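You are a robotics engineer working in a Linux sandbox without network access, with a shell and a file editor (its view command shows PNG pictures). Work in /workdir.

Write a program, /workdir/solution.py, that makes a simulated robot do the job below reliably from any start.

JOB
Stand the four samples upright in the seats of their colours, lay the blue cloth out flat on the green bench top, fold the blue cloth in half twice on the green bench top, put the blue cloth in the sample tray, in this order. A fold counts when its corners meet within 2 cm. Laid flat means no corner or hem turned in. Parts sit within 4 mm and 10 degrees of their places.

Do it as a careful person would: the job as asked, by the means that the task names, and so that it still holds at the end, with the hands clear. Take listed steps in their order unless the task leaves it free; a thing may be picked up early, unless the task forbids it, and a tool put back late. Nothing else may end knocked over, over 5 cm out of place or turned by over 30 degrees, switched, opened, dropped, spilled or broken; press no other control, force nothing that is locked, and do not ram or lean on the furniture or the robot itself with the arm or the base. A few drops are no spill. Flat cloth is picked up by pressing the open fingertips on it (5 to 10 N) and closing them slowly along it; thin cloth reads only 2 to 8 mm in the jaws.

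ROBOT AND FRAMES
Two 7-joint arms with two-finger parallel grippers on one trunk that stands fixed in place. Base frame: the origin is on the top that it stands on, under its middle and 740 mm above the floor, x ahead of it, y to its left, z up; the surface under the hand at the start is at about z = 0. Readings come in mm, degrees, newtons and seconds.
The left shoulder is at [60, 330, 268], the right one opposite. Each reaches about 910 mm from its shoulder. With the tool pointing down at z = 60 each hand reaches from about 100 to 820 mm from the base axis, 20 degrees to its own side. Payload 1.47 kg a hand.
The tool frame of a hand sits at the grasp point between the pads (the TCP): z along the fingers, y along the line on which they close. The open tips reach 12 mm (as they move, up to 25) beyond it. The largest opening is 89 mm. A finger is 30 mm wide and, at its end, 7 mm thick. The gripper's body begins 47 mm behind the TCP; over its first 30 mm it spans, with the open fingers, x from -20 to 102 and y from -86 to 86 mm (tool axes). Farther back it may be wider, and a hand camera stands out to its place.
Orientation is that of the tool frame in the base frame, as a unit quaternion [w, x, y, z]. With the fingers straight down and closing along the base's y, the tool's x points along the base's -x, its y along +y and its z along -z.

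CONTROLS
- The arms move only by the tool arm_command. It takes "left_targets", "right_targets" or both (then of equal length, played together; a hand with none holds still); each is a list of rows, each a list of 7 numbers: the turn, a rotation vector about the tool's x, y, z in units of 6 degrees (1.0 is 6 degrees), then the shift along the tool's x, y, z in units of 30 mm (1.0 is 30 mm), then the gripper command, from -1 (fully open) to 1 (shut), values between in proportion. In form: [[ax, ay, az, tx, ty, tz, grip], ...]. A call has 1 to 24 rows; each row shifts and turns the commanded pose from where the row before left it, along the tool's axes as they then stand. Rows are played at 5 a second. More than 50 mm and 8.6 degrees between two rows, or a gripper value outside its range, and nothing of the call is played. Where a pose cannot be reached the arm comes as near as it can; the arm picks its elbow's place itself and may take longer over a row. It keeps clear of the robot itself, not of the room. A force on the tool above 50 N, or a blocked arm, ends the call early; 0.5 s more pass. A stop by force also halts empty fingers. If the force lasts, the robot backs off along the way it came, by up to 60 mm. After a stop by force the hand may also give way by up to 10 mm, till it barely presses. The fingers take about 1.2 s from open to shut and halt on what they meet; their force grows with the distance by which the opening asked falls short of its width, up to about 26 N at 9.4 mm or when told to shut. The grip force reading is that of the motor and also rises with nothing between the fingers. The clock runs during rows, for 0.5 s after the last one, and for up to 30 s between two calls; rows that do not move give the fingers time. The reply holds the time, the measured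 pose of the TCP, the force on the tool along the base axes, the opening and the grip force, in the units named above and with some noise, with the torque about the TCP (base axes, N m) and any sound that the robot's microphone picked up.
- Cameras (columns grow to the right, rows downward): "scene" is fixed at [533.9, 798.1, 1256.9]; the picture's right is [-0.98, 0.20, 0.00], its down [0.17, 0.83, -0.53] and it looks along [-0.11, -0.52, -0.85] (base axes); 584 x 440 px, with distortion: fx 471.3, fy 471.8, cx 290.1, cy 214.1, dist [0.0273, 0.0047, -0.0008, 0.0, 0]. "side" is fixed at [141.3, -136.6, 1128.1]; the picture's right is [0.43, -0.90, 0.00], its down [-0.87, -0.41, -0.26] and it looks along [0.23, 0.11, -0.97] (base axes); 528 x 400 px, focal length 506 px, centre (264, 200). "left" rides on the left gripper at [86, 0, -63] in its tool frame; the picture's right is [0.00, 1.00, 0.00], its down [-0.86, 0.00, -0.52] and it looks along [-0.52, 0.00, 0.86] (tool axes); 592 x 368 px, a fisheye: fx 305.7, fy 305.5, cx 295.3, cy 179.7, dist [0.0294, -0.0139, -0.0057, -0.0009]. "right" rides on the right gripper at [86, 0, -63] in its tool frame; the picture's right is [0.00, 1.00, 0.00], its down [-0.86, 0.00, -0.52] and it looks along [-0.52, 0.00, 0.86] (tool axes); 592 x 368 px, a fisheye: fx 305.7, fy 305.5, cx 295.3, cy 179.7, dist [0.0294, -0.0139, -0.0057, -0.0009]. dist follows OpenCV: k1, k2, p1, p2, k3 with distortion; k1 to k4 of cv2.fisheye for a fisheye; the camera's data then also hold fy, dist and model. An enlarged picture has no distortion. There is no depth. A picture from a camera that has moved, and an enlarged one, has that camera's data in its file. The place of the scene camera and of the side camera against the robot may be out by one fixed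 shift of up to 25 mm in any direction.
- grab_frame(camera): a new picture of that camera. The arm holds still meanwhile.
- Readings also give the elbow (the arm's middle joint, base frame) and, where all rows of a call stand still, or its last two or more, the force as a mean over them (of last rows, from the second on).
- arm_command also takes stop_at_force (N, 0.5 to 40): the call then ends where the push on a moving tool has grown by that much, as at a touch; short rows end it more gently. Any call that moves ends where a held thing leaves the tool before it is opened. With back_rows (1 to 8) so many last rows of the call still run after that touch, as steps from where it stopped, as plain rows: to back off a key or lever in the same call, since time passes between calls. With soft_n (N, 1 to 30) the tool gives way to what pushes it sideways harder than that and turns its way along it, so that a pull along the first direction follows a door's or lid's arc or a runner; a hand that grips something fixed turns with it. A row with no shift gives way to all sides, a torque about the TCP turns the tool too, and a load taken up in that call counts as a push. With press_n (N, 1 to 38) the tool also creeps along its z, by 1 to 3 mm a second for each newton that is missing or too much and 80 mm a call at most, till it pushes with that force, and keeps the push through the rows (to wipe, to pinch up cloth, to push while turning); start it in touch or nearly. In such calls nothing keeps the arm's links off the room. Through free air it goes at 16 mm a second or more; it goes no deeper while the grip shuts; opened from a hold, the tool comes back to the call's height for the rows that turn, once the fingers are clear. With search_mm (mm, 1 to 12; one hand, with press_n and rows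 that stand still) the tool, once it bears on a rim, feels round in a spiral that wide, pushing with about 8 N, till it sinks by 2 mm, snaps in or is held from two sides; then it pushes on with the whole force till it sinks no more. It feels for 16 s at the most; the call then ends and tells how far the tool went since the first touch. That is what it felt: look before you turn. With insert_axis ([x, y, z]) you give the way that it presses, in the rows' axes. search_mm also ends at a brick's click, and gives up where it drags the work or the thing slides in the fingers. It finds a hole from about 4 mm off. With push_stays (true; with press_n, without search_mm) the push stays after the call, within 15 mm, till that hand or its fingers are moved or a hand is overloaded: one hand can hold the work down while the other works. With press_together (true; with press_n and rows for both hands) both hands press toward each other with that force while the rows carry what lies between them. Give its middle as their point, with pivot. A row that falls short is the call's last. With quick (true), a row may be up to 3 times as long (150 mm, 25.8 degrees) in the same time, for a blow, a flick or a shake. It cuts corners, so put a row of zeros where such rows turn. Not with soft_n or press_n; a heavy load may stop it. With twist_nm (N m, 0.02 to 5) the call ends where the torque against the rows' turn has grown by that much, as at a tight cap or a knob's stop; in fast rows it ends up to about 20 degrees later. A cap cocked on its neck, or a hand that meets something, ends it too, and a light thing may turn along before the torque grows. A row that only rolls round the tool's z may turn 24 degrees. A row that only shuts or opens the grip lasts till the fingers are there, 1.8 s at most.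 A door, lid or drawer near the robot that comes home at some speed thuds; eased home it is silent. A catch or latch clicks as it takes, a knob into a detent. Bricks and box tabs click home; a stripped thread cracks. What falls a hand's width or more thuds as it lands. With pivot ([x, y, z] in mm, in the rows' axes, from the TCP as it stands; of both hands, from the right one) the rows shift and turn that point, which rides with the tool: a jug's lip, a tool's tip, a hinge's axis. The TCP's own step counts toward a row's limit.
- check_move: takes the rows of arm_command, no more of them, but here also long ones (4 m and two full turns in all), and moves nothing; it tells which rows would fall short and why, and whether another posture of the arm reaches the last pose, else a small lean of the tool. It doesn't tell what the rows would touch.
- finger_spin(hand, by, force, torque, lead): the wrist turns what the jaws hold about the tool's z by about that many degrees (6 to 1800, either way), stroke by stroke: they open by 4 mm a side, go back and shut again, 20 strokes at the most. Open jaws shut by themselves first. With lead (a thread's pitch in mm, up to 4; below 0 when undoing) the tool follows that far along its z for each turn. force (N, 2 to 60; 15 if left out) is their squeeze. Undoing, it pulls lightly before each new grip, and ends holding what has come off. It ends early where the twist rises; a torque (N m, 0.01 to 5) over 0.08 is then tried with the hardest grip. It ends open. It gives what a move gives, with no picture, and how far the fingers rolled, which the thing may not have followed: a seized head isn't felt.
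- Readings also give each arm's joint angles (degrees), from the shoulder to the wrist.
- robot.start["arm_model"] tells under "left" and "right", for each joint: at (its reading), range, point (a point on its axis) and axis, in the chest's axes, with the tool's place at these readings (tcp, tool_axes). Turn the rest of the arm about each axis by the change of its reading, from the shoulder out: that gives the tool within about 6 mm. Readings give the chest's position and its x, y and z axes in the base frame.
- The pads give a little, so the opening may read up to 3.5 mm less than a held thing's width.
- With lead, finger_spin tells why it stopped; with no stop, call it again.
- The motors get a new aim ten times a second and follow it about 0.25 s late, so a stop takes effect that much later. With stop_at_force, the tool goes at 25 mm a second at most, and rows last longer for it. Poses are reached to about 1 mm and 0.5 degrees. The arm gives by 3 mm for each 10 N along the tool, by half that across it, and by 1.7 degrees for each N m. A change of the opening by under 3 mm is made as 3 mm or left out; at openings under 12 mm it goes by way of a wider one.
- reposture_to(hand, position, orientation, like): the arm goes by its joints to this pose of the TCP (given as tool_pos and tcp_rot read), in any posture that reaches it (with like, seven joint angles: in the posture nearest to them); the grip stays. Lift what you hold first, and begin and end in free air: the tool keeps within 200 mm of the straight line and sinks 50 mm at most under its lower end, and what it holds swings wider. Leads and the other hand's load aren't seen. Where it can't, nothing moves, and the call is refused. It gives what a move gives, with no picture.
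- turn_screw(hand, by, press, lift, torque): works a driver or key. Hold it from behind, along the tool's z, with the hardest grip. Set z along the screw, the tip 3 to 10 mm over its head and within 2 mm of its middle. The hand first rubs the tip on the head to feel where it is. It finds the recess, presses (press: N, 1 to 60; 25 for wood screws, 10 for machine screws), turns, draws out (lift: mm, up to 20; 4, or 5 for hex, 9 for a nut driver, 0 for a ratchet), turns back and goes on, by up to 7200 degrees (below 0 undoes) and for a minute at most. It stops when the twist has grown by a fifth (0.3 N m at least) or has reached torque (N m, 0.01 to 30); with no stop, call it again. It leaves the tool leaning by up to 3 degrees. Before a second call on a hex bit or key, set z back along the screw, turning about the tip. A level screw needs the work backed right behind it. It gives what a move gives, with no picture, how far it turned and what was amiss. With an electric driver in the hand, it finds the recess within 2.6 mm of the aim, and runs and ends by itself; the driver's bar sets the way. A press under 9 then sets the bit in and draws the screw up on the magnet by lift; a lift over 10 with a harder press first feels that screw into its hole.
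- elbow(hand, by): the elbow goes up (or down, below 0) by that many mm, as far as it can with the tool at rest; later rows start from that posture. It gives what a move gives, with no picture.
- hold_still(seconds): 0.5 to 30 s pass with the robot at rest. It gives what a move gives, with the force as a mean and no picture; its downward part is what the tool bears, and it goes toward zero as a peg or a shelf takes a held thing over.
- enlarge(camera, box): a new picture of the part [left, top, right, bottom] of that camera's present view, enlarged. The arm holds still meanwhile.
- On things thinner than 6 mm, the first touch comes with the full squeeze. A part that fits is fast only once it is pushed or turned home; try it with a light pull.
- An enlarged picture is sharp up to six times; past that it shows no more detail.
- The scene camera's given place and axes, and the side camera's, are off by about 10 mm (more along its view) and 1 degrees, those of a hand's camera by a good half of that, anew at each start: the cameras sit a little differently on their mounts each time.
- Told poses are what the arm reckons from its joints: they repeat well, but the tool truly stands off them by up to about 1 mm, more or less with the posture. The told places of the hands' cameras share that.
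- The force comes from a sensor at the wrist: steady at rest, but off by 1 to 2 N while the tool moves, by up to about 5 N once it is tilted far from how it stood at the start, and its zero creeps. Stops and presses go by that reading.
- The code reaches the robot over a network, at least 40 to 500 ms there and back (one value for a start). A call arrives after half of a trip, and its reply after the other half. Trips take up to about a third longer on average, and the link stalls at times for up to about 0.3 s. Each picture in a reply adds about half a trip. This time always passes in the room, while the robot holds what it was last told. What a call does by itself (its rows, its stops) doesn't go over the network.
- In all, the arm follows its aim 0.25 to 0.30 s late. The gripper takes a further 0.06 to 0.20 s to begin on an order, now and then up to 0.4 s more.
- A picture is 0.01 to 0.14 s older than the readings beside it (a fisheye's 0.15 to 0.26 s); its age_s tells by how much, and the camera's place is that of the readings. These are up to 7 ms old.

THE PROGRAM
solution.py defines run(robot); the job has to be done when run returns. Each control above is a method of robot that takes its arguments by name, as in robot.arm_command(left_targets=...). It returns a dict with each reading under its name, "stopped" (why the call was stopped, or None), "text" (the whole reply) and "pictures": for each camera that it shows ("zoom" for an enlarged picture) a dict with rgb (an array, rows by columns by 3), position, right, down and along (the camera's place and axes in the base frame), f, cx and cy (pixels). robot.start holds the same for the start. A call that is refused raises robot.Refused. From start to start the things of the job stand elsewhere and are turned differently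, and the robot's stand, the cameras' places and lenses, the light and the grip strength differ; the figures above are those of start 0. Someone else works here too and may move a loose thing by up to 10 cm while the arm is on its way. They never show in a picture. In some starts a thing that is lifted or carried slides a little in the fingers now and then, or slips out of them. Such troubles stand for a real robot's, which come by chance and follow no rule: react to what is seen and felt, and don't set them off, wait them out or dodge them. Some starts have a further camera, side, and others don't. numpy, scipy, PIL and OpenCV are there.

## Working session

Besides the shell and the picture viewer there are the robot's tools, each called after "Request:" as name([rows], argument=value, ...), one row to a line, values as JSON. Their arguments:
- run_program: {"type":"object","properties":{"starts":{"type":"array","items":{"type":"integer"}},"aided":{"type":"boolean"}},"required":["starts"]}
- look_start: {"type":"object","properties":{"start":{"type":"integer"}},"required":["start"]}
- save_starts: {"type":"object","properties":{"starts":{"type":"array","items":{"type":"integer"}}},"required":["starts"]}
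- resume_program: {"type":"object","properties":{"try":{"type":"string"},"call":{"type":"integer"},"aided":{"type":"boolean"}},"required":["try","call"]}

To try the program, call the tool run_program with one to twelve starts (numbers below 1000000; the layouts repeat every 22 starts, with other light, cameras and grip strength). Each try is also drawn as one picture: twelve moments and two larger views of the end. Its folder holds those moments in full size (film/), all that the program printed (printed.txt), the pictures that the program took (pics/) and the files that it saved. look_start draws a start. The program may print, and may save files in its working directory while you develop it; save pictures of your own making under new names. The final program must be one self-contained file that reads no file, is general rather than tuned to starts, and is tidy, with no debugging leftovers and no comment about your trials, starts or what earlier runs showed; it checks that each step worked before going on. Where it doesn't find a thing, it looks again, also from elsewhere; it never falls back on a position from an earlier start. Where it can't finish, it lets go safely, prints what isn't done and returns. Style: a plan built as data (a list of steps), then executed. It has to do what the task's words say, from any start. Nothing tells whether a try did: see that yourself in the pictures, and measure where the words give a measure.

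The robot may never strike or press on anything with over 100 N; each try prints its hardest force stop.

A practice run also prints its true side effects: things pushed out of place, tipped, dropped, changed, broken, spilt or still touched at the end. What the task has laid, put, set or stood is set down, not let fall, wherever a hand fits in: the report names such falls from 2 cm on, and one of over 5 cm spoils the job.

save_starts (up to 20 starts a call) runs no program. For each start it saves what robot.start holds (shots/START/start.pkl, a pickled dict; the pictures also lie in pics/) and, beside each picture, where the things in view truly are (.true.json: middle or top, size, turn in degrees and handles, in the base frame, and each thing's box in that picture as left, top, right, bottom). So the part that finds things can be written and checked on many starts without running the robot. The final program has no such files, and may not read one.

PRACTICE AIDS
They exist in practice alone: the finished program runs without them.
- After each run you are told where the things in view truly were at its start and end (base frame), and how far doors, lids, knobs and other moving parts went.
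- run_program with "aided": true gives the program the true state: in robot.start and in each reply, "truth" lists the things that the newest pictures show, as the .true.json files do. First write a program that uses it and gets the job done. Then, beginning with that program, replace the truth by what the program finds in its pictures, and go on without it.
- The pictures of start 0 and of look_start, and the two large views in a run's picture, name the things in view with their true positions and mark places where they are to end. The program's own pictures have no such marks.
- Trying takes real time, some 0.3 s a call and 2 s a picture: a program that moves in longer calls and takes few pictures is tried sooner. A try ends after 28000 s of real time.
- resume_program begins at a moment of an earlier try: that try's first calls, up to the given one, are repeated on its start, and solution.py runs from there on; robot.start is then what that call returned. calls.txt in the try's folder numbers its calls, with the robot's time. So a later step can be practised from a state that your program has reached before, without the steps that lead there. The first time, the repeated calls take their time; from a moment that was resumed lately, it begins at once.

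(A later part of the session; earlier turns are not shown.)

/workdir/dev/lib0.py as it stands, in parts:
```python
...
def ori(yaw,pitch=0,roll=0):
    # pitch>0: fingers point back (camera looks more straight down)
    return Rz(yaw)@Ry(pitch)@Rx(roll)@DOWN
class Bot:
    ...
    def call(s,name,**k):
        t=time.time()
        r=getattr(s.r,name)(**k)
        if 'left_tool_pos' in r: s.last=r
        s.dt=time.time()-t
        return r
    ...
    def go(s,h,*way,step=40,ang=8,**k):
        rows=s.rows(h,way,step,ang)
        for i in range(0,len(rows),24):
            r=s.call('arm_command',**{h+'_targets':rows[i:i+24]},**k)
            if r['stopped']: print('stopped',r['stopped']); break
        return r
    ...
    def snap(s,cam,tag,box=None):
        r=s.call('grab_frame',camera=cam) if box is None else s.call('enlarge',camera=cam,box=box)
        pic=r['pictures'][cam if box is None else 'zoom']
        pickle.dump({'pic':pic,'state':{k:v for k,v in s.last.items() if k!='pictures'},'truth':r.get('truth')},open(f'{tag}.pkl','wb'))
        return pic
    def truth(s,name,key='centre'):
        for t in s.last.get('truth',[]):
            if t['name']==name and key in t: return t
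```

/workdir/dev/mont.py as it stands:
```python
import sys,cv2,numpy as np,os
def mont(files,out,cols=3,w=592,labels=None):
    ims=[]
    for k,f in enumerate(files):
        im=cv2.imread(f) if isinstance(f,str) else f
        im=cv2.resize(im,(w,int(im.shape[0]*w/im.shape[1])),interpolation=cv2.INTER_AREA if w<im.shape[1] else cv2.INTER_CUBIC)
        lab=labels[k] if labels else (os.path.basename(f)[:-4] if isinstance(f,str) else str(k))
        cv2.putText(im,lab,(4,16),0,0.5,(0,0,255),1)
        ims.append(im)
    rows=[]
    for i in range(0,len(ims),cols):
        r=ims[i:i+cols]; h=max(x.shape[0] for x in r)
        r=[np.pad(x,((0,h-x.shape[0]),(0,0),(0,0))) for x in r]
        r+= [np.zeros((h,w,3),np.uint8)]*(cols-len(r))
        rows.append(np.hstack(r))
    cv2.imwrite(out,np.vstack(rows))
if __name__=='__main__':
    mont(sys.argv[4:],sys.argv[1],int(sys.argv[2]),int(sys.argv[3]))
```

View /workdir/v/m.png

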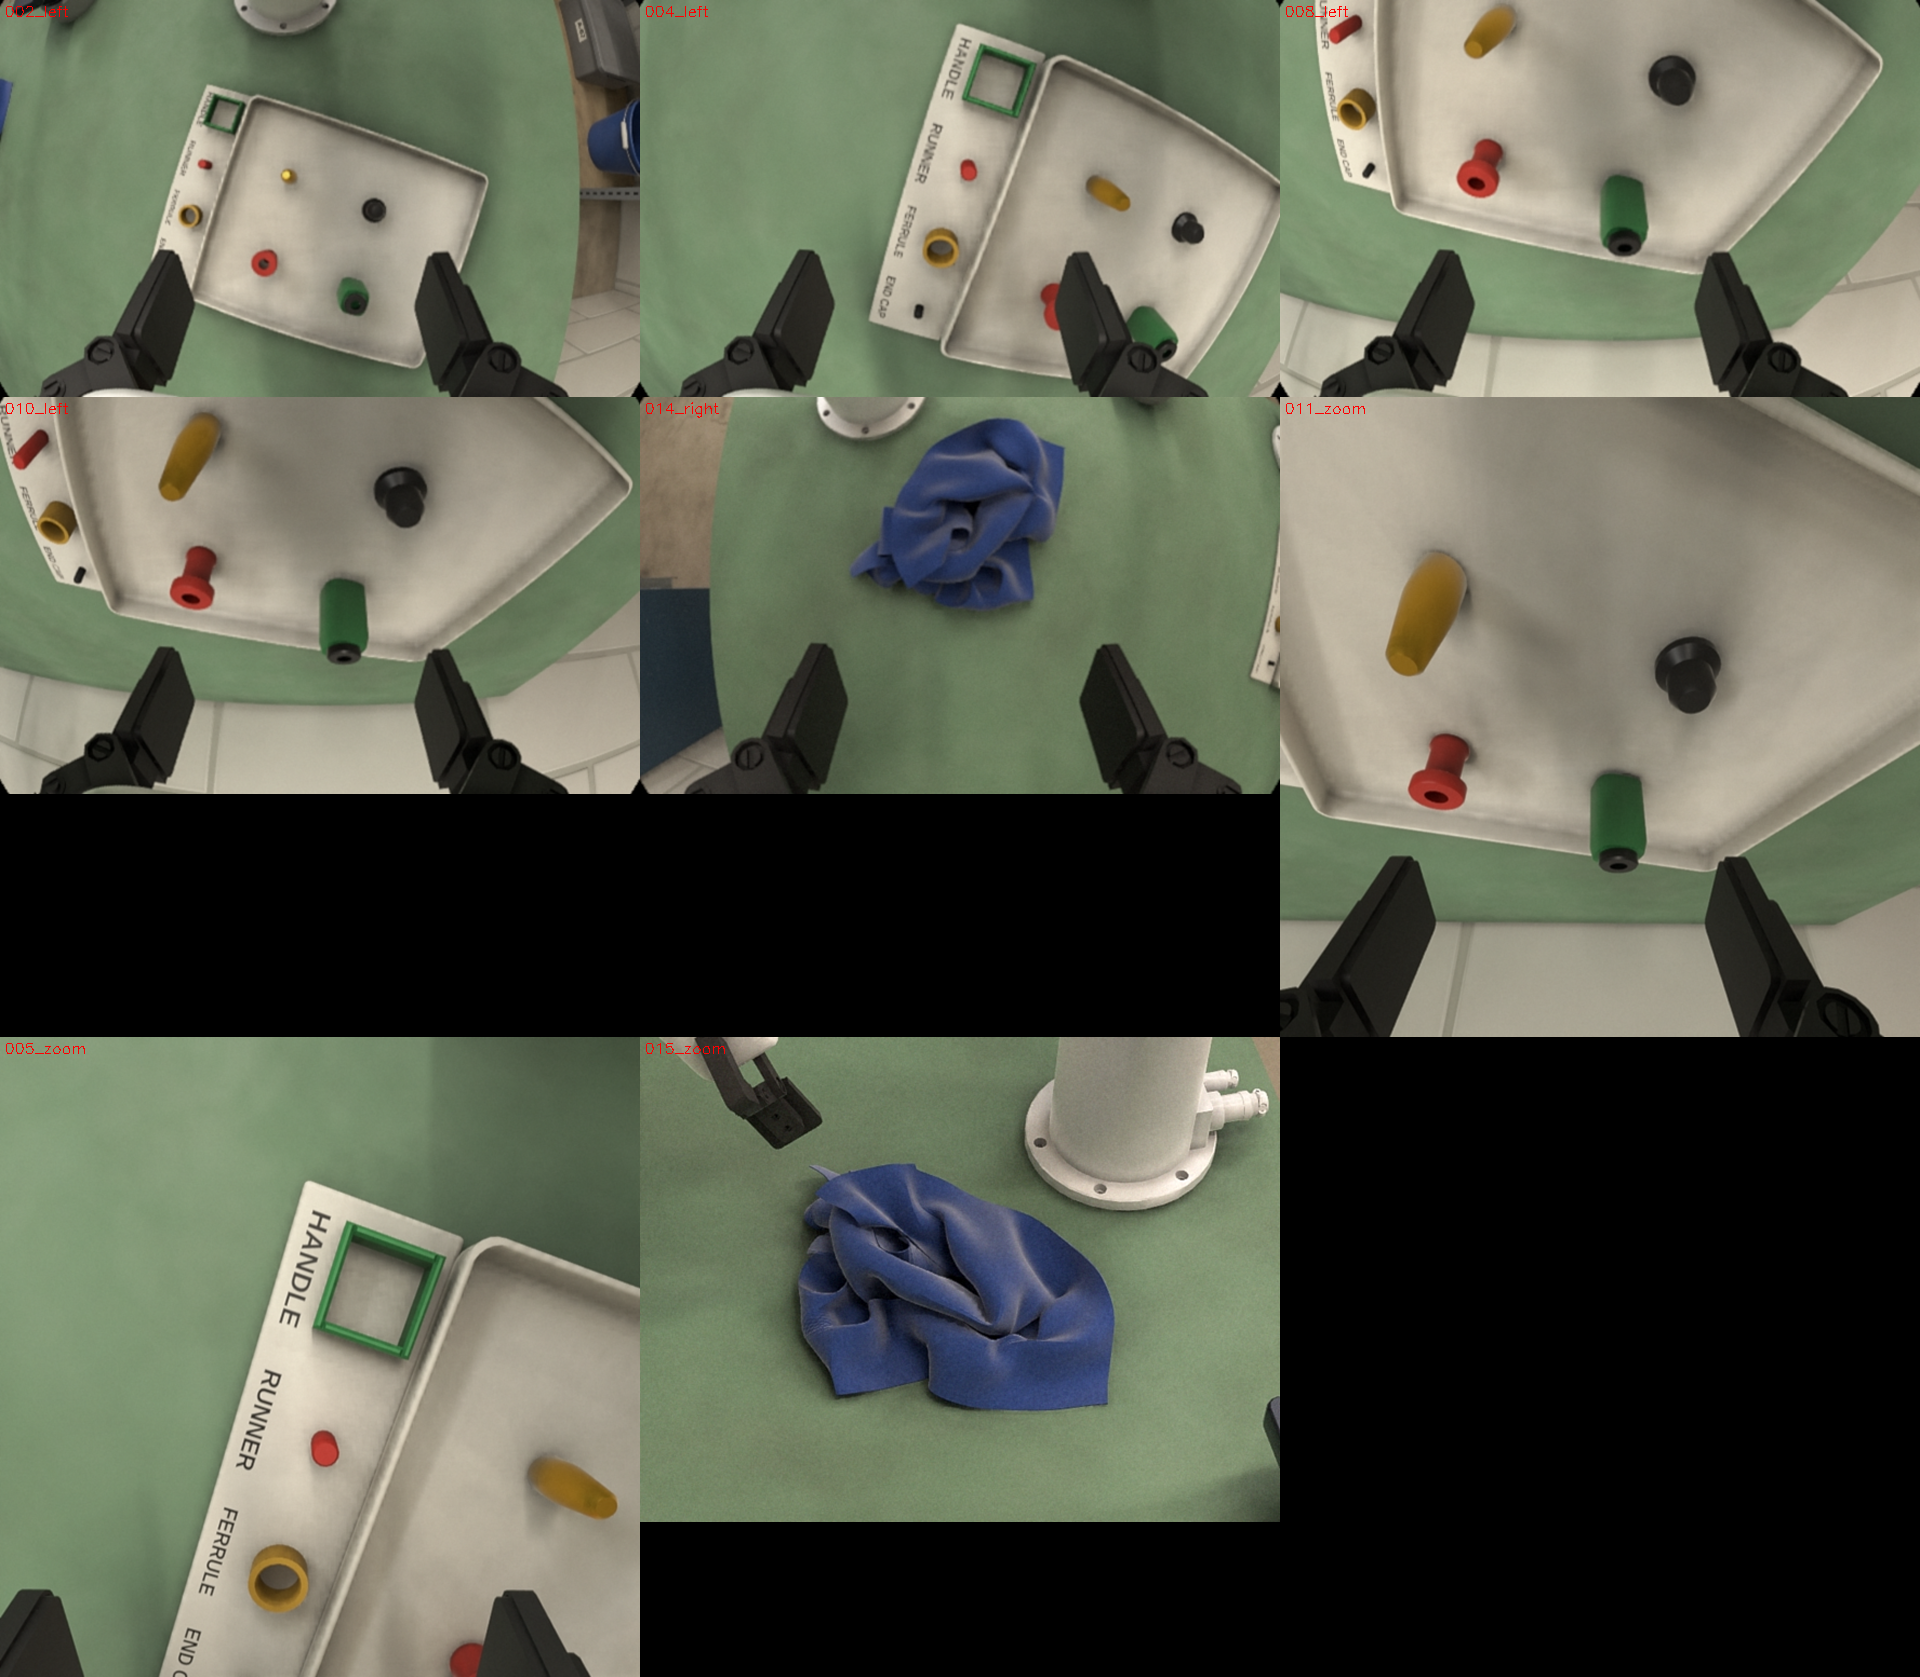

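```bash
cd /workdir; cat > dev/e2.py <<'E'
def run(robot):
    b=Bot(robot)
    def st(tag,h='right'):
        r=b.last; c=b.truth('blue cloth')
        print(tag,'t',r['t'],'real %.1f'%b.dt,r[h+'_tool_pos'],'F',r[h+'_wrist_force'],'open',r[h+'_opening'],r[h+'_grasp_force'],r['stopped'],r[h+'_joint angles'], c and (c['own_corners'],c['lies_open'],c['top_z']))
    cl=np.array(b.truth('blue cloth')['centre'])
    R=ori(-90)
    b.go('left',([330,480,300],ori(60)))
    b.go('right',(cl+[20,0,150],R)); st('above')
    b.go('right',([cl[0]+20,cl[1],40],R)); st('down')
    b.go('right',(None,None,1)); st('shut')
    b.go('right',([cl[0]+20,cl[1],250],R)); st('lift')
    b.go('right',([400,-50,450],R)); st('lift2')
    b.snap('scene','s1'); 
    b.go('left',([400,250,250],ori(270,-55))); st('leftlook','left')
    b.snap('left','l1'); st('pic')
    b.call('hold_still',seconds=2); st('hold')
    b.go('left',([330,480,300],ori(180)))
    b.go('right',([450,-200,380],R),([450,-150,250],R),([450,0,100],R),([450,100,35],R),step=25); st('lay')
    b.go('right',(None,None,-0.3)); st('open')
    b.go('right',([450,-50,350],ori(-90,31),-1)); st('up')
    b.snap('right','r1'); 
    b.snap('side','r2'); 
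E
cat dev/lib0.py dev/e2.py > solution.py
```

```text
(no output)
```

Request:
run_program(starts=[0], aided=true)

```text
start 0: the program ran to its end; ended at 33 s after 17 calls; force stops 0; side effects: none; picture: runs/005_start0/film.png
truly, at the start (base frame, mm): green handle middle [409.0, 406.0, 30.0], turned -18.0 degrees; red runner middle [374.0, 317.0, 20.0], turned -18.0 degrees; brass ferrule middle [287.0, 341.0, 27.0], turned -18.0 degrees; black end cap middle [322.0, 429.0, 16.0], turned -18.0 degrees; blue cloth middle [226.0, -231.0, 23.0], its own corners [[221.0, -230.0, 1.0], [271.0, -331.0, 24.0], [280.0, -272.0, 63.0], [128.0, -118.0, 2.0]], 22% lying open; green bench top top [345.0, 95.0, 0.0], turned -90.0 degrees; sample tray top [352.0, 393.0, 4.0], turned -18.0 degrees; sample tray middle [343.0, 365.0, 14.0], turned -18.0 degrees
truly, at the end (base frame, mm): green handle middle [409.0, 406.0, 30.0], turned -18.0 degrees; red runner middle [374.0, 317.0, 20.0], turned -18.0 degrees; brass ferrule middle [287.0, 341.0, 27.0], turned -18.0 degrees; black end cap middle [322.0, 429.0, 16.0], turned -18.0 degrees; blue cloth middle [439.0, 74.0, 17.0], its own corners [[488.0, 6.0, 1.0], [466.0, -36.0, 2.0], [368.0, 28.0, 21.0], [413.0, -2.0, 1.0]], 18% lying open; green bench top top [345.0, 95.0, 0.0], turned -90.0 degrees; sample tray top [352.0, 393.0, 4.0], turned -18.0 degrees; sample tray middle [343.0, 365.0, 14.0], turned -18.0 degrees
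 F [0.2, -0.1, 0.2] open 88.8 0.1 None [9.2, -57.9, 17.9, 167.1, 16.0, 70.3, -76.6] ([[221.0, -230.0, 1.0], [271.0, -331.0, 24.0], [280.0, -272.0, 63.0], [128.0, -118.0, 2.0]], 0.22, 68.0)
down t 6.9 real 2.5 [246.0, -230.5, 39.7] F [-0.2, -0.2, -0.4] open 88.8 0.1 None [13.0, -30.5, 24.4, 179.6, 24.3, 31.1, -77.0] ([[221.0, -230.0, 1.0], [270.0, -331.0, 24.0], [269.0, -281.0, 63.0], [127.0, -118.0, 1.0]], 0.23, 65.0)
shut t 9.9 real 10.3 [246.3, -230.0, 40.5] F [-0.4, -0.3, 2.3] open 5.2 25.8 None [13.0, -30.7, 24.2, 179.6, 24.4, 31.2, -77.0] ([[235.0, -231.0, 0.0], [277.0, -338.0, 26.0], [221.0, -273.0, 87.0], [133.0, -119.0, 2.0]], 0.2, 87.0)
lift t 11.8 real 9.0 [245.4, -231.5, 249.6] F [-0.3, -0.3, -0.6] open 4.8 25.9 None [7.4, -59.0, 14.4, 155.3, 12.3, 83.0, -76.7] ([[286.0, -258.0, 132.0], [261.0, -330.0, 147.0], [228.0, -285.0, 295.0], [210.0, -164.0, 64.0]], 0.13, 295.0)
lift2 t 14.2 real 9.0 [400.5, -50.0, 450.5] F [0.1, 0.4, -0.4] open 4.8 26.1 None [2.7, -3.1, 34.9, 82.8, 1.9, 99.6, -52.1] ([[438.0, -80.0, 331.0], [413.0, -149.0, 347.0], [382.0, -103.0, 495.0], [364.0, 9.0, 264.0]], 0.13, 495.0)
leftlook t 17.9 real 12.9 [378.6, 320.1, 266.5] F [0.2, 0.2, 0.4] open 88.8 0.0 None [70.1, -115.7, -57.5, 149.5, -56.7, 87.5, -175.2] ([[440.0, -77.0, 332.0], [414.0, -150.0, 347.0], [382.0, -104.0, 495.0], [364.0, 20.0, 265.0]], 0.13, 495.0)
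pic t 17.9 real 2.0 [400.7, -51.1, 450.4] F [0.1, -0.2, -0.5] open 4.8 25.6 None [2.6, -3.3, 34.7, 83.1, 2.1, 99.5, -52.2] ([[440.0, -77.0, 332.0], [414.0, -150.0, 347.0], [382.0, -104.0, 495.0], [364.0, 20.0, 265.0]], 0.13, 495.0)
hold t 20.6 real 9.6 [400.5, -50.8, 450.4] F [0.1, -0.2, -0.5] open 4.8 25.8 None [2.7, -3.3, 34.7, 83.1, 2.1, 99.5, -52.2] ([[440.0, -77.0, 332.0], [414.0, -149.0, 347.0], [382.0, -104.0, 495.0], [364.0, 20.0, 265.0]], 0.13, 495.0)
lay t 28.0 real 6.4 [450.8, 100.3, 38.6] F [-0.1, -2.2, 7.9] open 4.8 25.6 None [23.9, 38.9, 27.8, 99.9, -24.0, 47.2, -26.7] ([[488.0, 7.0, 1.0], [466.0, -38.0, 3.0], [434.0, 50.0, 85.0], [413.0, -3.0, 1.0]], 0.16, 85.0)
open t 30.6 real 8.8 [451.3, 101.3, 40.1] F [0.1, -0.1, -0.2] open 58.4 0.1 None [24.1, 38.9, 27.8, 99.5, -23.9, 47.7, -26.7] ([[488.0, 8.0, 1.0], [466.0, -36.0, 2.0], [377.0, 72.0, 70.0], [413.0, -2.0, 1.0]], 0.17, 74.0)
up t 33.1 real 3.8 [449.7, -53.4, 343.1] F [-0.1, 1.1, 0.2] open 88.8 0.1 None [-13.8, -13.8, 32.8, 116.4, 39.7, 69.2, -83.7] ([[488.0, 6.0, 1.0], [466.0, -36.0, 2.0], [368.0, 28.0, 21.0], [413.0, -2.0, 1.0]], 0.18, 64.0)
```

```bash
cd /workdir; ls runs
```

```text
002_start1
004_start0
005_start0
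```

```bash
cd /workdir; P=runs/005_start0; ls $P/pics $P/film; python3 dev/mont.py v/m.png 3 600 $P/pics/0[01][1-9]*png $P/pics/010*png $P/film/0[5789]*.png
```

```text
runs/005_start0/film:
00_0s.png
01_5s.png
02_5s.png
03_12s.png
04_14s.png
05_14s.png
06_21s.png
07_21s.png
08_27s.png
09_33s.png
10_33s.png
11_33s.png

runs/005_start0/pics:
000_left.json
000_left.png
000_right.json
000_right.png
000_scene.json
000_scene.png
000_side.json
000_side.png
009_scene.json
009_scene.png
011_left.json
011_left.png
021_right.json
021_right.png
022_side.json
022_side.png[ WARN:0@0.065] global loadsave.cpp:275 findDecoder imread_('runs/005_start0/pics/010*png'): can't open/read file: check file path/integrity
Traceback (most recent call last):
  File "/workdir/dev/mont.py", line 18, in <module>
    mont(sys.argv[4:],sys.argv[1],int(sys.argv[2]),int(sys.argv[3]))
    ~~~~^^^^^^^^^^^^^^^^^^^^^^^^^^^^^^^^^^^^^^^^^^^^^^^^^^^^^^^^^^^^
  File "/workdir/dev/mont.py", line 6, in mont
    im=cv2.resize(im,(w,int(im.shape[0]*w/im.shape[1])),interpolation=cv2.INTER_AREA if w<im.shape[1] else cv2.INTER_CUBIC)
                            ^^^^^^^^
AttributeError: 'NoneType' object has no attribute 'shape'
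```

View /workdir/runs/005_start0/film.png

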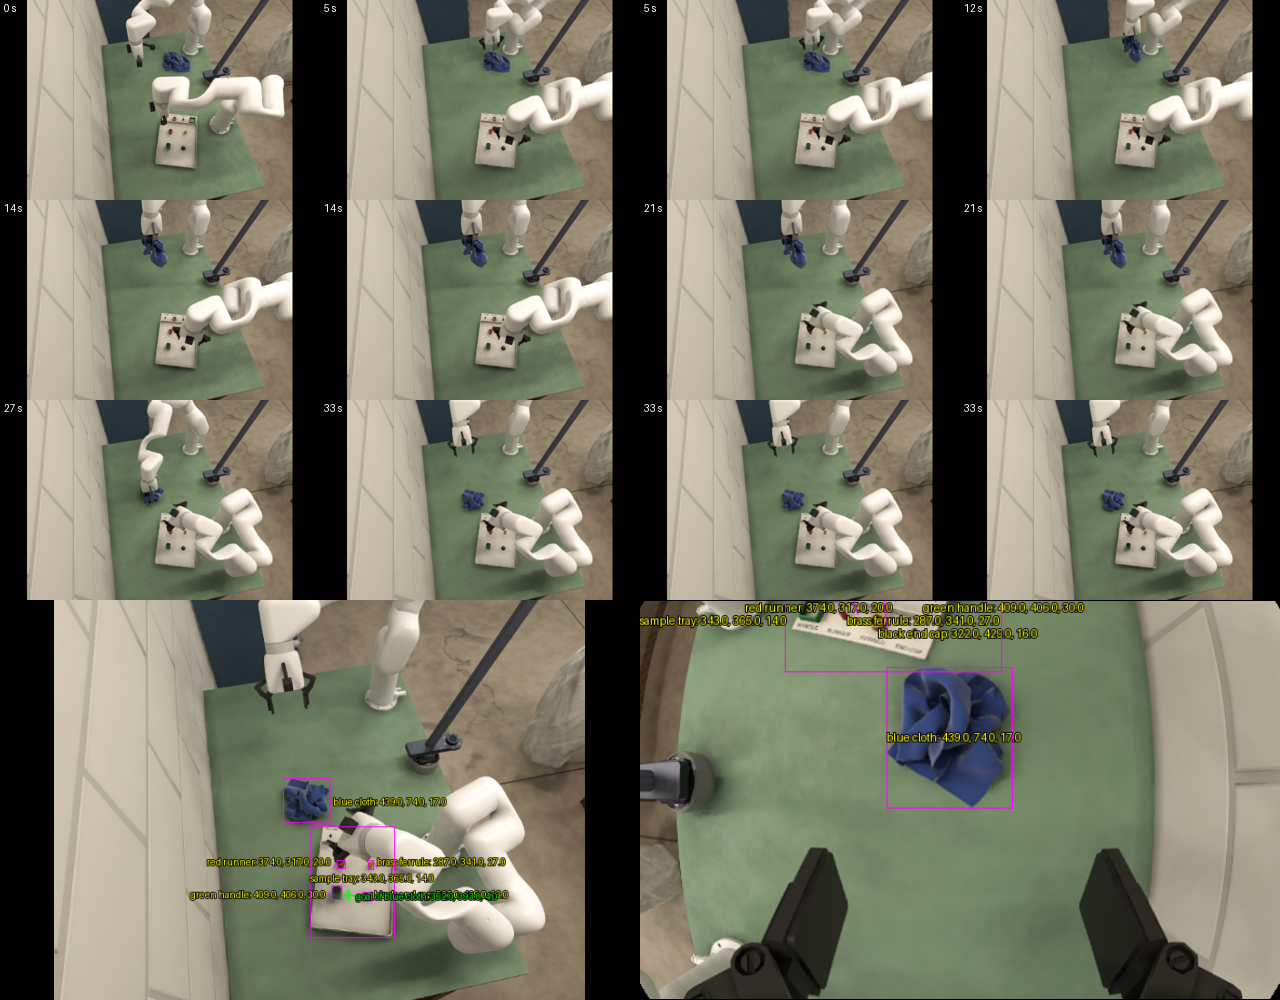

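```bash
cd /workdir; cat > dev/lib1.py <<'E'
import numpy as np, cv2, pickle, time, os
from scipy.spatial.transform import Rotation as Rot

DOWN=np.diag([-1.,1.,-1.])
SH={'left':np.array([60.,330.]),'right':np.array([60.,-330.])}
def q2R(q): return Rot.from_quat([q[1],q[2],q[3],q[0]]).as_matrix()
def Rz(a): return Rot.from_euler('z',a,degrees=True).as_matrix()
def Ry(a): return Rot.from_euler('y',a,degrees=True).as_matrix()
def Rx(a): return Rot.from_euler('x',a,degrees=True).as_matrix()
def ori(yaw,pitch=0,roll=0): return Rz(yaw)@Ry(pitch)@Rx(roll)@DOWN
def wrap(a): return (a+180)%360-180
def ang(v): return np.degrees(np.arctan2(v[1],v[0]))
def unit(v): v=np.array(v,float); return v/np.linalg.norm(v)
def dirv(a): return np.array([np.cos(np.radians(a)),np.sin(np.radians(a))])
def P3(xy,z): return np.array([xy[0],xy[1],z],float)
def split(R):
    z=R[:,2]; ax=np.cross([0,0,-1.],z); s=np.linalg.norm(ax)
    lean=ax/s*np.arctan2(s,-z[2]) if s>1e-9 else np.zeros(3)
    M=Rot.from_rotvec(-lean).as_matrix()@R@DOWN
    return ang(M[:,0]),lean
def join(yaw,lean): return Rot.from_rotvec(lean).as_matrix()@Rz(yaw)@DOWN
def az(h,p,R=None):
    w=np.array(p[:2],float)
    if R is not None: w=w-250*R[:2,2]
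    return ang(w-SH[h])
def relyaw(h,p,yaw): return (yaw-az(h,p))%360
def best_yaw(h,p,yaw,period=180):
    c=[yaw+k*period for k in range(int(360/period))]
    return min(c,key=lambda y:abs(relyaw(h,p,y)-180))
def opening2g(mm): return float(np.clip(1-2*mm/89.,-1,1))
class Cam:
    def __init__(s,pic):
        s.rgb=pic['rgb']; s.p=np.array(pic['position'],float); s.R=np.array([pic['right'],pic['down'],pic['along']],float).T
        s.f=np.array([pic['f'],pic.get('fy',pic['f'])]); s.c=np.array([pic['cx'],pic['cy']]); s.model=pic.get('model'); s.d=np.array(pic.get('dist',[0]*5),float)
    def project(s,P):
        q=(np.asarray(P,float)-s.p)@s.R
        if s.model=='fisheye':
            r=np.hypot(q[...,0],q[...,1])+1e-9; t=np.arctan2(r,q[...,2]); t2=t*t
            m=q[...,:2]*(t*(1+t2*(s.d[0]+t2*(s.d[1]+t2*(s.d[2]+t2*s.d[3]))))/r)[...,None]
        else:
            m=q[...,:2]/np.maximum(q[...,2:],1e-3); r2=(m*m).sum(-1,keepdims=True)
            m=m*(1+s.d[0]*r2+s.d[1]*r2*r2)
        return m*s.f+s.c
    def ray(s,uv):
        m=(np.asarray(uv,float)-s.c)/s.f; r=np.linalg.norm(m,axis=-1,keepdims=True)+1e-12; t=r.copy()
        if s.model=='fisheye':
            for _ in range(8): t2=t*t; t=r/(1+t2*(s.d[0]+t2*(s.d[1]+t2*(s.d[2]+t2*s.d[3]))))
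            v=np.concatenate([m/r*np.sin(t),np.cos(t)],-1)
        else:
            for _ in range(8): t=r/(1+s.d[0]*t*t+s.d[1]*t**4)
            v=np.concatenate([m/r*t,np.ones_like(t)],-1)
        v=v@s.R.T
        return v/np.linalg.norm(v,axis=-1,keepdims=True)
    def plane(s,uv,z=0):
        v=s.ray(uv); return s.p+v*((z-s.p[2])/v[...,2:])
    def box(s,c,half):
        uv=s.project(np.array([[c[0]+a*half,c[1]+b*half,c[2]] for a,b in((1,0),(0,1),(-1,0),(0,-1))]))
        H,W=s.rgb.shape[:2]
        return [int(max(0,uv[:,0].min())),int(max(0,uv[:,1].min())),int(min(W,uv[:,0].max())),int(min(H,uv[:,1].max()))]
class Bot:
    def __init__(s,robot):
        s.r=robot; s.last=robot.start; s.grip={'left':-1.,'right':-1.}; s.n=0; s.t0=time.time()
        for h in s.grip:
            o=robot.start[h+'_opening']
            s.grip[h]=1. if robot.start[h+'_grasp_force']>8 or o<3 else opening2g(o)
    def pose(s,h): return np.array(s.last[h+'_tool_pos'],float), q2R(s.last[h+'_tcp_rot'])
    def call(s,name,**k):
        r=getattr(s.r,name)(**k); s.n+=1
        if 'left_tool_pos' in r: s.last=r
        return r
    def path(s,h,way):
        p,R=s.pose(h); yaw,lean=split(R); j7=s.last[h+'_joint angles'][6]
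        guess=az(h,p,R)+(180+j7 if h=='left' else 180-j7)
        yaw=guess+wrap(yaw-guess)
        out=[np.r_[p,yaw,lean,s.grip[h]]]
        for w in way:
            v=out[-1].copy()
            if w[0] is not None: v[:3]=w[0]
            if len(w)>1 and w[1] is not None:
                y,v[4:7]=split(w[1]); a=az(h,v[:3],w[1]); v[3]=a+(y-a)%360
            if len(w)>2: v[7]=w[2]
            out.append(v)
        return out
    def count(s,a,b,step,turn):
        return max(1,int(np.ceil(max(np.linalg.norm(b[:3]-a[:3])/step,(abs(b[3]-a[3])+np.degrees(np.linalg.norm(b[4:7]-a[4:7])))/turn)-1e-6)))
    def move(s,ways,step=45,turn=8.4,n=None,ramp=False,**k):
        paths={h:s.path(h,w) for h,w in ways.items()}; m=len(next(iter(paths.values())))
        rows={h:[] for h in ways}
        for i in range(m-1):
            c=n or max(s.count(P[i],P[i+1],step,turn) for P in paths.values())
            for h,P in paths.items():
                for j in range(c):
                    a=P[i]+(P[i+1]-P[i])*j/c; b=P[i]+(P[i+1]-P[i])*(j+1)/c
                    Ra=join(a[3],a[4:7]); Rb=join(b[3],b[4:7])
                    rows[h].append([*map(float,Rot.from_matrix(Ra.T@Rb).as_rotvec(degrees=True)/6),*map(float,Ra.T@(b[:3]-a[:3])/30),float(b[7] if ramp else P[i+1][7])])
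        for h,P in paths.items(): s.grip[h]=P[-1][7]
        N=len(rows[h])
        for i in range(0,N,24):
            r=s.call('arm_command',**{h+'_targets':rows[h][i:i+24] for h in rows},**k)
            if r['stopped']:
                if 'stop_at_force' not in k: print('stopped',r['stopped'])
                break
        else:
            for h,P in paths.items():
                e=np.linalg.norm(s.pose(h)[0]-P[-1][:3])
                if e>8 and 'press_n' not in k: print('  short by %.0f'%e,h,s.last[h+'_joint angles'])
        return r
    def go(s,h,*way,**k): return s.move({h:list(way)},**k)
    def snap(s,cam,tag,box=None):
        r=s.call('grab_frame',camera=cam) if box is None else s.call('enlarge',camera=cam,box=box)
        pic=r['pictures'][cam if box is None else 'zoom']
        pickle.dump({'pic':pic,'state':{k:v for k,v in s.last.items() if k!='pictures'},'truth':r.get('truth')},open(f'{tag}.pkl','wb'))
        cv2.imwrite(f'p{s.n:03d}_{tag}.png',pic['rgb'][:,:,::-1])
        return Cam(pic)
    def truth(s,name='blue cloth',key='centre'):
        for t in s.last.get('truth',[]):
            if t['name']==name and key in t: return t
    def st(s,tag,*hs):
        r=s.last; c=s.truth()
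        print('#%d'%s.n,tag,'t',r['t'],'real %.0f'%(time.time()-s.t0),*[(np.round(r[h+'_tool_pos']).astype(int).tolist(),r[h+'_wrist_force'],r[h+'_opening']) for h in hs], c and (np.array(c['own_corners']).astype(int).tolist(),c['lies_open'],c['top_z']))
    def corners(s): return np.array(s.truth()['own_corners'])
    def view(s,h,c,tag,height=560,half=260,yaw=None):
        a=az(h,c); yaw=a+180 if yaw is None else yaw
        R=ori(yaw,18); cam=P3(c,height)
        s.go(h,(cam-R@[86,0,-63],R,-1))
        f=s.snap(h,tag+'_f')
        z=s.snap(h,tag,f.box(P3(c,0),half))
        return f,z
def tip(o): return 12+13*np.sqrt(max(0,1-(o/89.)**2))
def pinch(b,spots,width=40,force=7):
    g=opening2g(width)
    b.move({h:[(P3(p,90),R,g),(P3(p,tip(width)+8),R,g)] for h,(p,R) in spots.items()})
    b.move({h:[(None,None,g)] for h in spots},n=4,press_n=force); b.st('pressed',*spots)
    b.move({h:[(None,None,1)] for h in spots},n=8,ramp=True,press_n=force); b.st('pinched',*spots)
E
cat > dev/e3.py <<'E'
def run(robot):
    b=Bot(robot); h='right'
    cl=np.array(b.truth()['centre']); C=b.corners()
    park={'left':([330,480,330],ori(200)),'right':([330,-480,330],ori(160))}
    top=b.truth()['top_z']
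    p=cl[:2]+[35,0]
    R=ori(az(h,p)+180)
    b.move({'left':[park['left']],'right':[(P3(p,170),R,opening2g(30))]})
    b.go(h,(P3(p,top-5),R)); b.go(h,(None,None,1)); b.st('shut',h)
    R=ori(200)
    b.go(h,(P3(p,250),None),([420,20,480],R)); b.st('up',h)
    b.snap('scene','h0')
    low=b.corners()[:,2].min(); L=480-low
    b.go(h,([420,20,L-10],R),([420,20-L*1.0,50],R),step=30); b.go(h,(None,None,-0.3)); b.st('laid',h)
    b.go(h,(b.pose(h)[0]+[0,0,100],None))
    b.view(h,b.truth()['centre'],'v0'); b.st('v0',h)
    C=b.corners(); k=int(np.argmax(C[:,1])); c=np.array(b.truth()['centre'])
    d=unit(c[:2]-C[k,:2]); p=C[k,:2]+22*d
    R=ori(best_yaw(h,p,ang(d)+90))
    pinch(b,{h:(p,R)})
    b.snap(h,'pinch')
    b.go(h,(P3(p,200),None),([420,100,560],None)); b.st('up',h)
    b.snap('scene','h1'); b.snap(h,'h2')
    low=b.corners()[:,2].min(); L=560-low
    b.go(h,([420,130,L-10],None),([420,130-L*0.95,40],None),step=30); b.go(h,(None,None,-0.3)); b.st('laid',h)
    b.go(h,(b.pose(h)[0]+[0,0,100],None))
    b.view(h,b.truth()['centre'],'v1'); b.st('v1',h)
E
cat dev/lib1.py dev/e3.py > solution.py
```

```text
(no output)
```

Request:
run_program(starts=[0,15,20,21], aided=true)

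```text
start 0: the program ran to its end; ended at 51 s after 25 calls; force stops 0; side effects: none; picture: runs/006_start0/film.png
truly, at the start (base frame, mm): green handle middle [409.0, 406.0, 30.0], turned -18.0 degrees; red runner middle [374.0, 317.0, 20.0], turned -18.0 degrees; brass ferrule middle [287.0, 341.0, 27.0], turned -18.0 degrees; black end cap middle [322.0, 429.0, 16.0], turned -18.0 degrees; blue cloth middle [226.0, -231.0, 23.0], its own corners [[221.0, -230.0, 1.0], [271.0, -331.0, 24.0], [280.0, -272.0, 63.0], [128.0, -118.0, 2.0]], 22% lying open; green bench top top [345.0, 95.0, 0.0], turned -90.0 degrees; sample tray top [352.0, 393.0, 4.0], turned -18.0 degrees; sample tray middle [343.0, 365.0, 14.0], turned -18.0 degrees
truly, at the end (base frame, mm): green handle middle [409.0, 406.0, 30.0], turned -18.0 degrees; red runner middle [374.0, 317.0, 20.0], turned -18.0 degrees; brass ferrule middle [287.0, 341.0, 27.0], turned -18.0 degrees; black end cap middle [322.0, 429.0, 16.0], turned -18.0 degrees; blue cloth middle [449.0, 1.0, 22.0], its own corners [[456.0, -117.0, 1.0], [390.0, 37.0, 1.0], [387.0, -27.0, 2.0], [434.0, 49.0, 1.0]], 21% lying open; green bench top top [345.0, 95.0, 0.0], turned -90.0 degrees; sample tray top [352.0, 393.0, 4.0], turned -18.0 degrees; sample tray middle [343.0, 365.0, 14.0], turned -18.0 degrees
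#3 shut t 12.3 real 17 ([260, -232, 63], [0.0, 0.1, 0.0], 1.6) ([[221, -230, 1], [266, -333, 24], [273, -257, 50], [127, -117, 2]], 0.23, 55.0)
#4 up t 15.7 real 28 ([420, 21, 480], [-0.1, 0.5, 0.4], 1.6) ([[482, 56, 5], [421, 36, 123], [436, 27, 435], [391, -6, 168]], 0.1, 459.0)
#7 laid t 22.6 real 49 ([419, -458, 51], [0.1, -0.1, -0.1], 57.2) ([[486, -56, 1], [435, -162, 1], [427, -468, 1], [387, -245, 0]], 0.33, 34.0)
#11 v0 t 26.2 real 56 ([341, -257, 474], [-0.4, 0.0, 0.1], 88.8) ([[486, -56, 1], [435, -162, 1], [424, -471, 1], [387, -245, 0]], 0.33, 35.0)
#13 pressed t 30.9 real 62 ([476, -74, 25], [-2.5, -0.2, 10.4], 40.8) ([[489, -55, 0], [435, -162, 1], [424, -471, 1], [387, -245, 1]], 0.33, 34.0)
#14 pinched t 39.5 real 85 ([476, -74, 27], [0.3, -0.9, 6.1], 2.8) ([[476, -41, 5], [439, -158, 1], [416, -476, 1], [386, -245, 1]], 0.34, 31.0)
  short by 95 right [-121.1, -41.0, 117.5, 20.6, 47.2, 126.8, 60.8]
#16 up t 42.9 real 97 ([432, 61, 474], [0.1, -0.3, -0.2], 2.8) ([[390, 106, 445], [397, 88, 168], [390, 0, 25], [435, 105, 159]], 0.11, 463.0)
  short by 530 right [-74.9, -26.1, 92.1, 77.4, 27.1, 100.3, 47.4]
#21 laid t 47.0 real 111 ([432, -2, 414], [0.5, 0.0, -0.1], 57.6) ([[456, -117, 1], [390, 37, 1], [387, -27, 2], [434, 49, 1]], 0.21, 63.0)
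#25 v1 t 50.9 real 117 ([401, -40, 474], [-0.3, 0.6, 0.1], 88.8) ([[456, -117, 1], [390, 37, 1], [387, -27, 2], [434, 49, 1]], 0.21, 63.0)

start 15: the program ran to its end; ended at 41 s after 25 calls; force stops 0; side effects: none; picture: runs/006_start15/film.png
truly, at the start (base frame, mm): green handle middle [333.0, 490.0, 30.0], turned 34.0 degrees; red runner middle [383.0, 409.0, 20.0], turned 34.0 degrees; brass ferrule middle [311.0, 354.0, 27.0], turned 34.0 degrees; black end cap middle [262.0, 435.0, 16.0], turned 34.0 degrees; blue cloth middle [240.0, -212.0, 24.0], its own corners [[223.0, -228.0, 4.0], [270.0, -317.0, 27.0], [287.0, -246.0, 43.0], [133.0, -110.0, 2.0]], 22% lying open; green bench top top [345.0, 145.0, 0.0], turned -90.0 degrees; sample tray top [309.0, 437.0, 4.0], turned 34.0 degrees; sample tray middle [326.0, 412.0, 14.0], turned 34.0 degrees
truly, at the end (base frame, mm): green handle middle [333.0, 490.0, 30.0], turned 34.0 degrees; red runner middle [383.0, 409.0, 20.0], turned 34.0 degrees; brass ferrule middle [311.0, 354.0, 27.0], turned 34.0 degrees; black end cap middle [262.0, 435.0, 16.0], turned 34.0 degrees; blue cloth middle [446.0, -41.0, 14.0], its own corners [[299.0, -109.0, 12.0], [455.0, 23.0, 2.0], [491.0, -34.0, 1.0], [430.0, -8.0, 1.0]], 26% lying open; green bench top top [345.0, 145.0, 0.0], turned -90.0 degrees; sample tray top [309.0, 437.0, 4.0], turned 34.0 degrees; sample tray middle [326.0, 412.0, 14.0], turned 34.0 degrees
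#3 shut t 7.2 real 10 ([274, -212, 66], [0.1, -0.1, 0.0], 2.0) ([[224, -228, 2], [257, -327, 29], [283, -224, 21], [133, -110, 2]], 0.22, 54.0)
#4 up t 10.4 real 19 ([422, 20, 478], [0.3, 0.3, -0.5], 2.0) ([[490, 66, 13], [416, 14, 117], [425, 11, 428], [366, -13, 190]], 0.1, 465.0)
#7 laid t 17.3 real 41 ([420, -448, 50], [0.1, -0.1, -0.3], 58.5) ([[512, -25, 18], [424, -224, 1], [423, -465, 1], [373, -279, 1]], 0.42, 35.0)
#11 v0 t 20.9 real 49 ([342, -261, 473], [0.0, 0.0, -0.2], 88.7) ([[512, -25, 18], [424, -224, 1], [424, -472, 1], [373, -279, 1]], 0.42, 33.0)
#13 pressed t 25.7 real 54 ([504, -43, 26], [-1.1, -0.6, 7.2], 40.1) ([[515, -26, 1], [424, -224, 1], [424, -472, 1], [373, -279, 1]], 0.42, 33.0)
#14 pinched t 29.3 real 63 ([505, -43, 27], [-0.9, -1.9, 7.4], 9.5) ([[502, -38, 3], [428, -219, 1], [427, -479, 1], [373, -279, 1]], 0.45, 24.0)
  short by 98 right [37.7, 38.6, 36.2, 20.9, -26.1, 123.2, 79.0]
#16 up t 32.6 real 75 ([437, 63, 470], [-0.1, 0.0, -0.6], 9.2) ([[434, 68, 447], [497, 70, 182], [491, -30, 1], [405, 68, 88]], 0.09, 460.0)
  short by 487 right [-5.6, -1.0, 42.4, 94.6, 0.8, 85.8, 63.4]
#21 laid t 37.0 real 87 ([435, -42, 369], [-0.1, 0.0, -0.2], 57.5) ([[299, -109, 12], [455, 23, 2], [491, -34, 1], [430, -8, 1]], 0.26, 50.0)
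#25 v1 t 40.8 real 93 ([397, -78, 473], [0.3, -0.2, -0.2], 88.4) ([[299, -109, 12], [455, 23, 2], [491, -34, 1], [430, -8, 1]], 0.26, 50.0)

start 20: the program ran to its end; ended at 53 s after 25 calls; force stops 0; side effects: none; picture: runs/006_start20/film.png
truly, at the start (base frame, mm): green handle middle [385.0, 370.0, 30.0], turned -76.0 degrees; red runner middle [292.0, 351.0, 20.0], turned -76.0 degrees; brass ferrule middle [265.0, 437.0, 27.0], turned -76.0 degrees; black end cap middle [358.0, 456.0, 16.0], turned -76.0 degrees; blue cloth middle [174.0, -207.0, 25.0], its own corners [[166.0, -215.0, 1.0], [244.0, -291.0, 18.0], [228.0, -221.0, 85.0], [31.0, -154.0, 1.0]], 22% lying open; green bench top top [345.0, 95.0, 0.0], turned -90.0 degrees; sample tray top [344.0, 411.0, 4.0], turned -76.0 degrees; sample tray middle [315.0, 404.0, 14.0], turned -76.0 degrees
truly, at the end (base frame, mm): green handle middle [385.0, 370.0, 30.0], turned -76.0 degrees; red runner middle [292.0, 351.0, 20.0], turned -76.0 degrees; brass ferrule middle [265.0, 437.0, 27.0], turned -76.0 degrees; black end cap middle [358.0, 456.0, 16.0], turned -76.0 degrees; blue cloth middle [373.0, 2.0, 19.0], its own corners [[410.0, 87.0, 1.0], [381.0, 50.0, 1.0], [375.0, -37.0, 1.0], [431.0, -86.0, 27.0]], 21% lying open; green bench top top [345.0, 95.0, 0.0], turned -90.0 degrees; sample tray top [344.0, 411.0, 4.0], turned -76.0 degrees; sample tray middle [315.0, 404.0, 14.0], turned -76.0 degrees
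#3 shut t 13.2 real 20 ([209, -208, 80], [0.2, -0.2, 0.1], 2.4) ([[165, -216, 1], [246, -291, 17], [224, -212, 55], [31, -154, 1]], 0.23, 64.0)
#4 up t 16.6 real 31 ([420, 21, 481], [-0.1, -0.7, 0.3], 2.4) ([[439, 16, 222], [481, -18, 295], [429, 14, 437], [370, 61, 205]], 0.12, 463.0)
#7 laid t 24.0 real 52 ([421, -257, 52], [-0.1, -0.3, -0.1], 58.0) ([[414, -43, 1], [460, -153, 1], [435, -276, 22], [302, -40, 4]], 0.29, 51.0)
#11 v0 t 27.9 real 60 ([342, -203, 474], [0.2, -0.8, -1.2], 88.8) ([[414, -43, 1], [460, -153, 1], [434, -274, 18], [302, -40, 5]], 0.29, 51.0)
#13 pressed t 33.8 real 66 ([317, -56, 25], [-1.6, -1.8, 11.2], 40.5) ([[414, -43, 1], [460, -153, 1], [434, -274, 18], [303, -39, 0]], 0.29, 51.0)
#14 pinched t 38.3 real 76 ([317, -57, 26], [-0.6, -1.1, 8.4], 2.0) ([[408, -39, 1], [460, -150, 1], [432, -267, 26], [313, -55, 0]], 0.28, 50.0)
  short by 79 right [39.6, 36.3, 40.5, 21.4, -28.5, 125.7, 21.7]
#16 up t 42.6 real 89 ([401, 69, 490], [0.3, -0.6, -0.4], 2.0) ([[423, 139, 129], [392, 37, 22], [413, 1, 236], [395, 70, 459]], 0.14, 487.0)
  short by 550 right [-6.2, 6.0, 55.4, 79.3, -5.0, 97.0, 13.5]
#21 laid t 48.2 real 105 ([401, 6, 429], [0.2, -0.4, 0.1], 57.5) ([[410, 87, 1], [381, 50, 1], [375, -37, 1], [431, -86, 27]], 0.21, 69.0)
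#25 v1 t 51.7 real 112 ([330, -44, 473], [-0.3, -0.9, -1.1], 88.3) ([[410, 87, 1], [381, 50, 1], [375, -37, 1], [431, -86, 27]], 0.21, 69.0)

start 21: the program ran to its end; ended at 47 s after 25 calls; force stops 0; side effects: none; picture: runs/006_start21/film.png
truly, at the start (base frame, mm): green handle middle [241.0, 446.0, 30.0], turned 135.0 degrees; red runner middle [312.0, 510.0, 20.0], turned 135.0 degrees; brass ferrule middle [379.0, 450.0, 27.0], turned 135.0 degrees; black end cap middle [309.0, 386.0, 16.0], turned 135.0 degrees; blue cloth middle [185.0, -211.0, 24.0], its own corners [[196.0, -216.0, 6.0], [215.0, -322.0, 15.0], [186.0, -304.0, 19.0], [61.0, -114.0, 2.0]], 26% lying open; green bench top top [345.0, 95.0, 0.0], turned -90.0 degrees; sample tray top [298.0, 432.0, 4.0], turned 135.0 degrees; sample tray middle [319.0, 453.0, 14.0], turned 135.0 degrees
truly, at the end (base frame, mm): green handle middle [241.0, 446.0, 30.0], turned 135.0 degrees; red runner middle [312.0, 510.0, 20.0], turned 135.0 degrees; brass ferrule middle [379.0, 450.0, 27.0], turned 135.0 degrees; black end cap middle [309.0, 386.0, 16.0], turned 135.0 degrees; blue cloth middle [420.0, -32.0, 16.0], its own corners [[532.0, -1.0, 4.0], [400.0, 71.0, 1.0], [426.0, -65.0, 1.0], [522.0, -118.0, 1.0]], 29% lying open; green bench top top [345.0, 95.0, 0.0], turned -90.0 degrees; sample tray top [298.0, 432.0, 4.0], turned 135.0 degrees; sample tray middle [319.0, 453.0, 14.0], turned 135.0 degrees
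#3 shut t 11.5 real 21 ([220, -211, 68], [0.1, 0.1, 0.0], 2.3) ([[195, -221, 1], [207, -329, 18], [168, -315, 14], [61, -113, 2]], 0.26, 57.0)
#4 up t 14.9 real 33 ([420, 21, 480], [-0.4, 0.5, -0.4], 2.3) ([[493, 33, 295], [437, -44, 335], [387, 14, 232], [450, 71, 216]], 0.12, 464.0)
#7 laid t 21.3 real 53 ([421, -245, 51], [0.1, 0.3, 0.0], 58.4) ([[520, -138, 1], [417, -206, 1], [381, -106, 3], [413, -7, 3]], 0.27, 45.0)
#11 v0 t 24.8 real 61 ([354, -196, 473], [0.4, -0.2, -0.7], 88.8) ([[520, -138, 1], [417, -206, 1], [380, -106, 3], [413, -7, 3]], 0.27, 45.0)
#13 pressed t 29.6 real 67 ([413, -28, 26], [-1.6, -0.7, 8.5], 40.7) ([[520, -138, 1], [417, -206, 1], [381, -106, 2], [414, -6, 0]], 0.28, 45.0)
#14 pinched t 34.0 real 77 ([414, -28, 26], [-0.5, -1.8, 8.4], 2.1) ([[523, -142, 1], [417, -206, 1], [391, -105, 1], [414, -27, 0]], 0.27, 48.0)
  short by 87 right [38.1, 38.7, 46.0, 20.5, -33.7, 125.3, 56.8]
#16 up t 37.6 real 90 ([417, 70, 478], [0.0, 0.2, -0.5], 2.1) ([[533, 127, 132], [405, 44, 3], [378, 7, 217], [418, 71, 453]], 0.16, 470.0)
  short by 497 right [-15.7, -4.4, 52.9, 95.3, 3.6, 87.2, 37.6]
#21 laid t 43.8 real 106 ([415, -35, 377], [0.1, -0.1, 0.0], 57.5) ([[532, -1, 4], [400, 71, 1], [426, -65, 1], [522, -118, 1]], 0.29, 58.0)
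#25 v1 t 47.0 real 112 ([372, -72, 474], [0.3, 0.2, -0.1], 88.3) ([[532, -1, 4], [400, 71, 1], [426, -65, 1], [522, -118, 1]], 0.29, 58.0)
```

```bash
cd /workdir; ls -lt runs | head
```

```text
total 28
drwxr-xr-x 4 agent agent 4096 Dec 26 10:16 006_start0
drwxr-xr-x 4 agent agent 4096 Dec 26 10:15 006_start20
drwxr-xr-x 4 agent agent 4096 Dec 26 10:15 006_start21
drwxr-xr-x 4 agent agent 4096 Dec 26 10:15 006_start15
drwxr-xr-x 4 agent agent 4096 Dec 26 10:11 005_start0
drwxr-xr-x 4 agent agent 4096 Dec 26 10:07 004_start0
drwxr-xr-x 3 agent agent 4096 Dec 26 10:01 002_start1
```

```bash
cd /workdir; python3 dev/mont.py v/m.png 4 480 runs/006_start{0,15,20,21}/p*_v0.png runs/006_start{0,15,20,21}/p*_pinch.png runs/006_start{0,15,20,21}/p*_h2.png runs/006_start{0,15,20,21}/p*_v1.png
```

```text
(no output)
```

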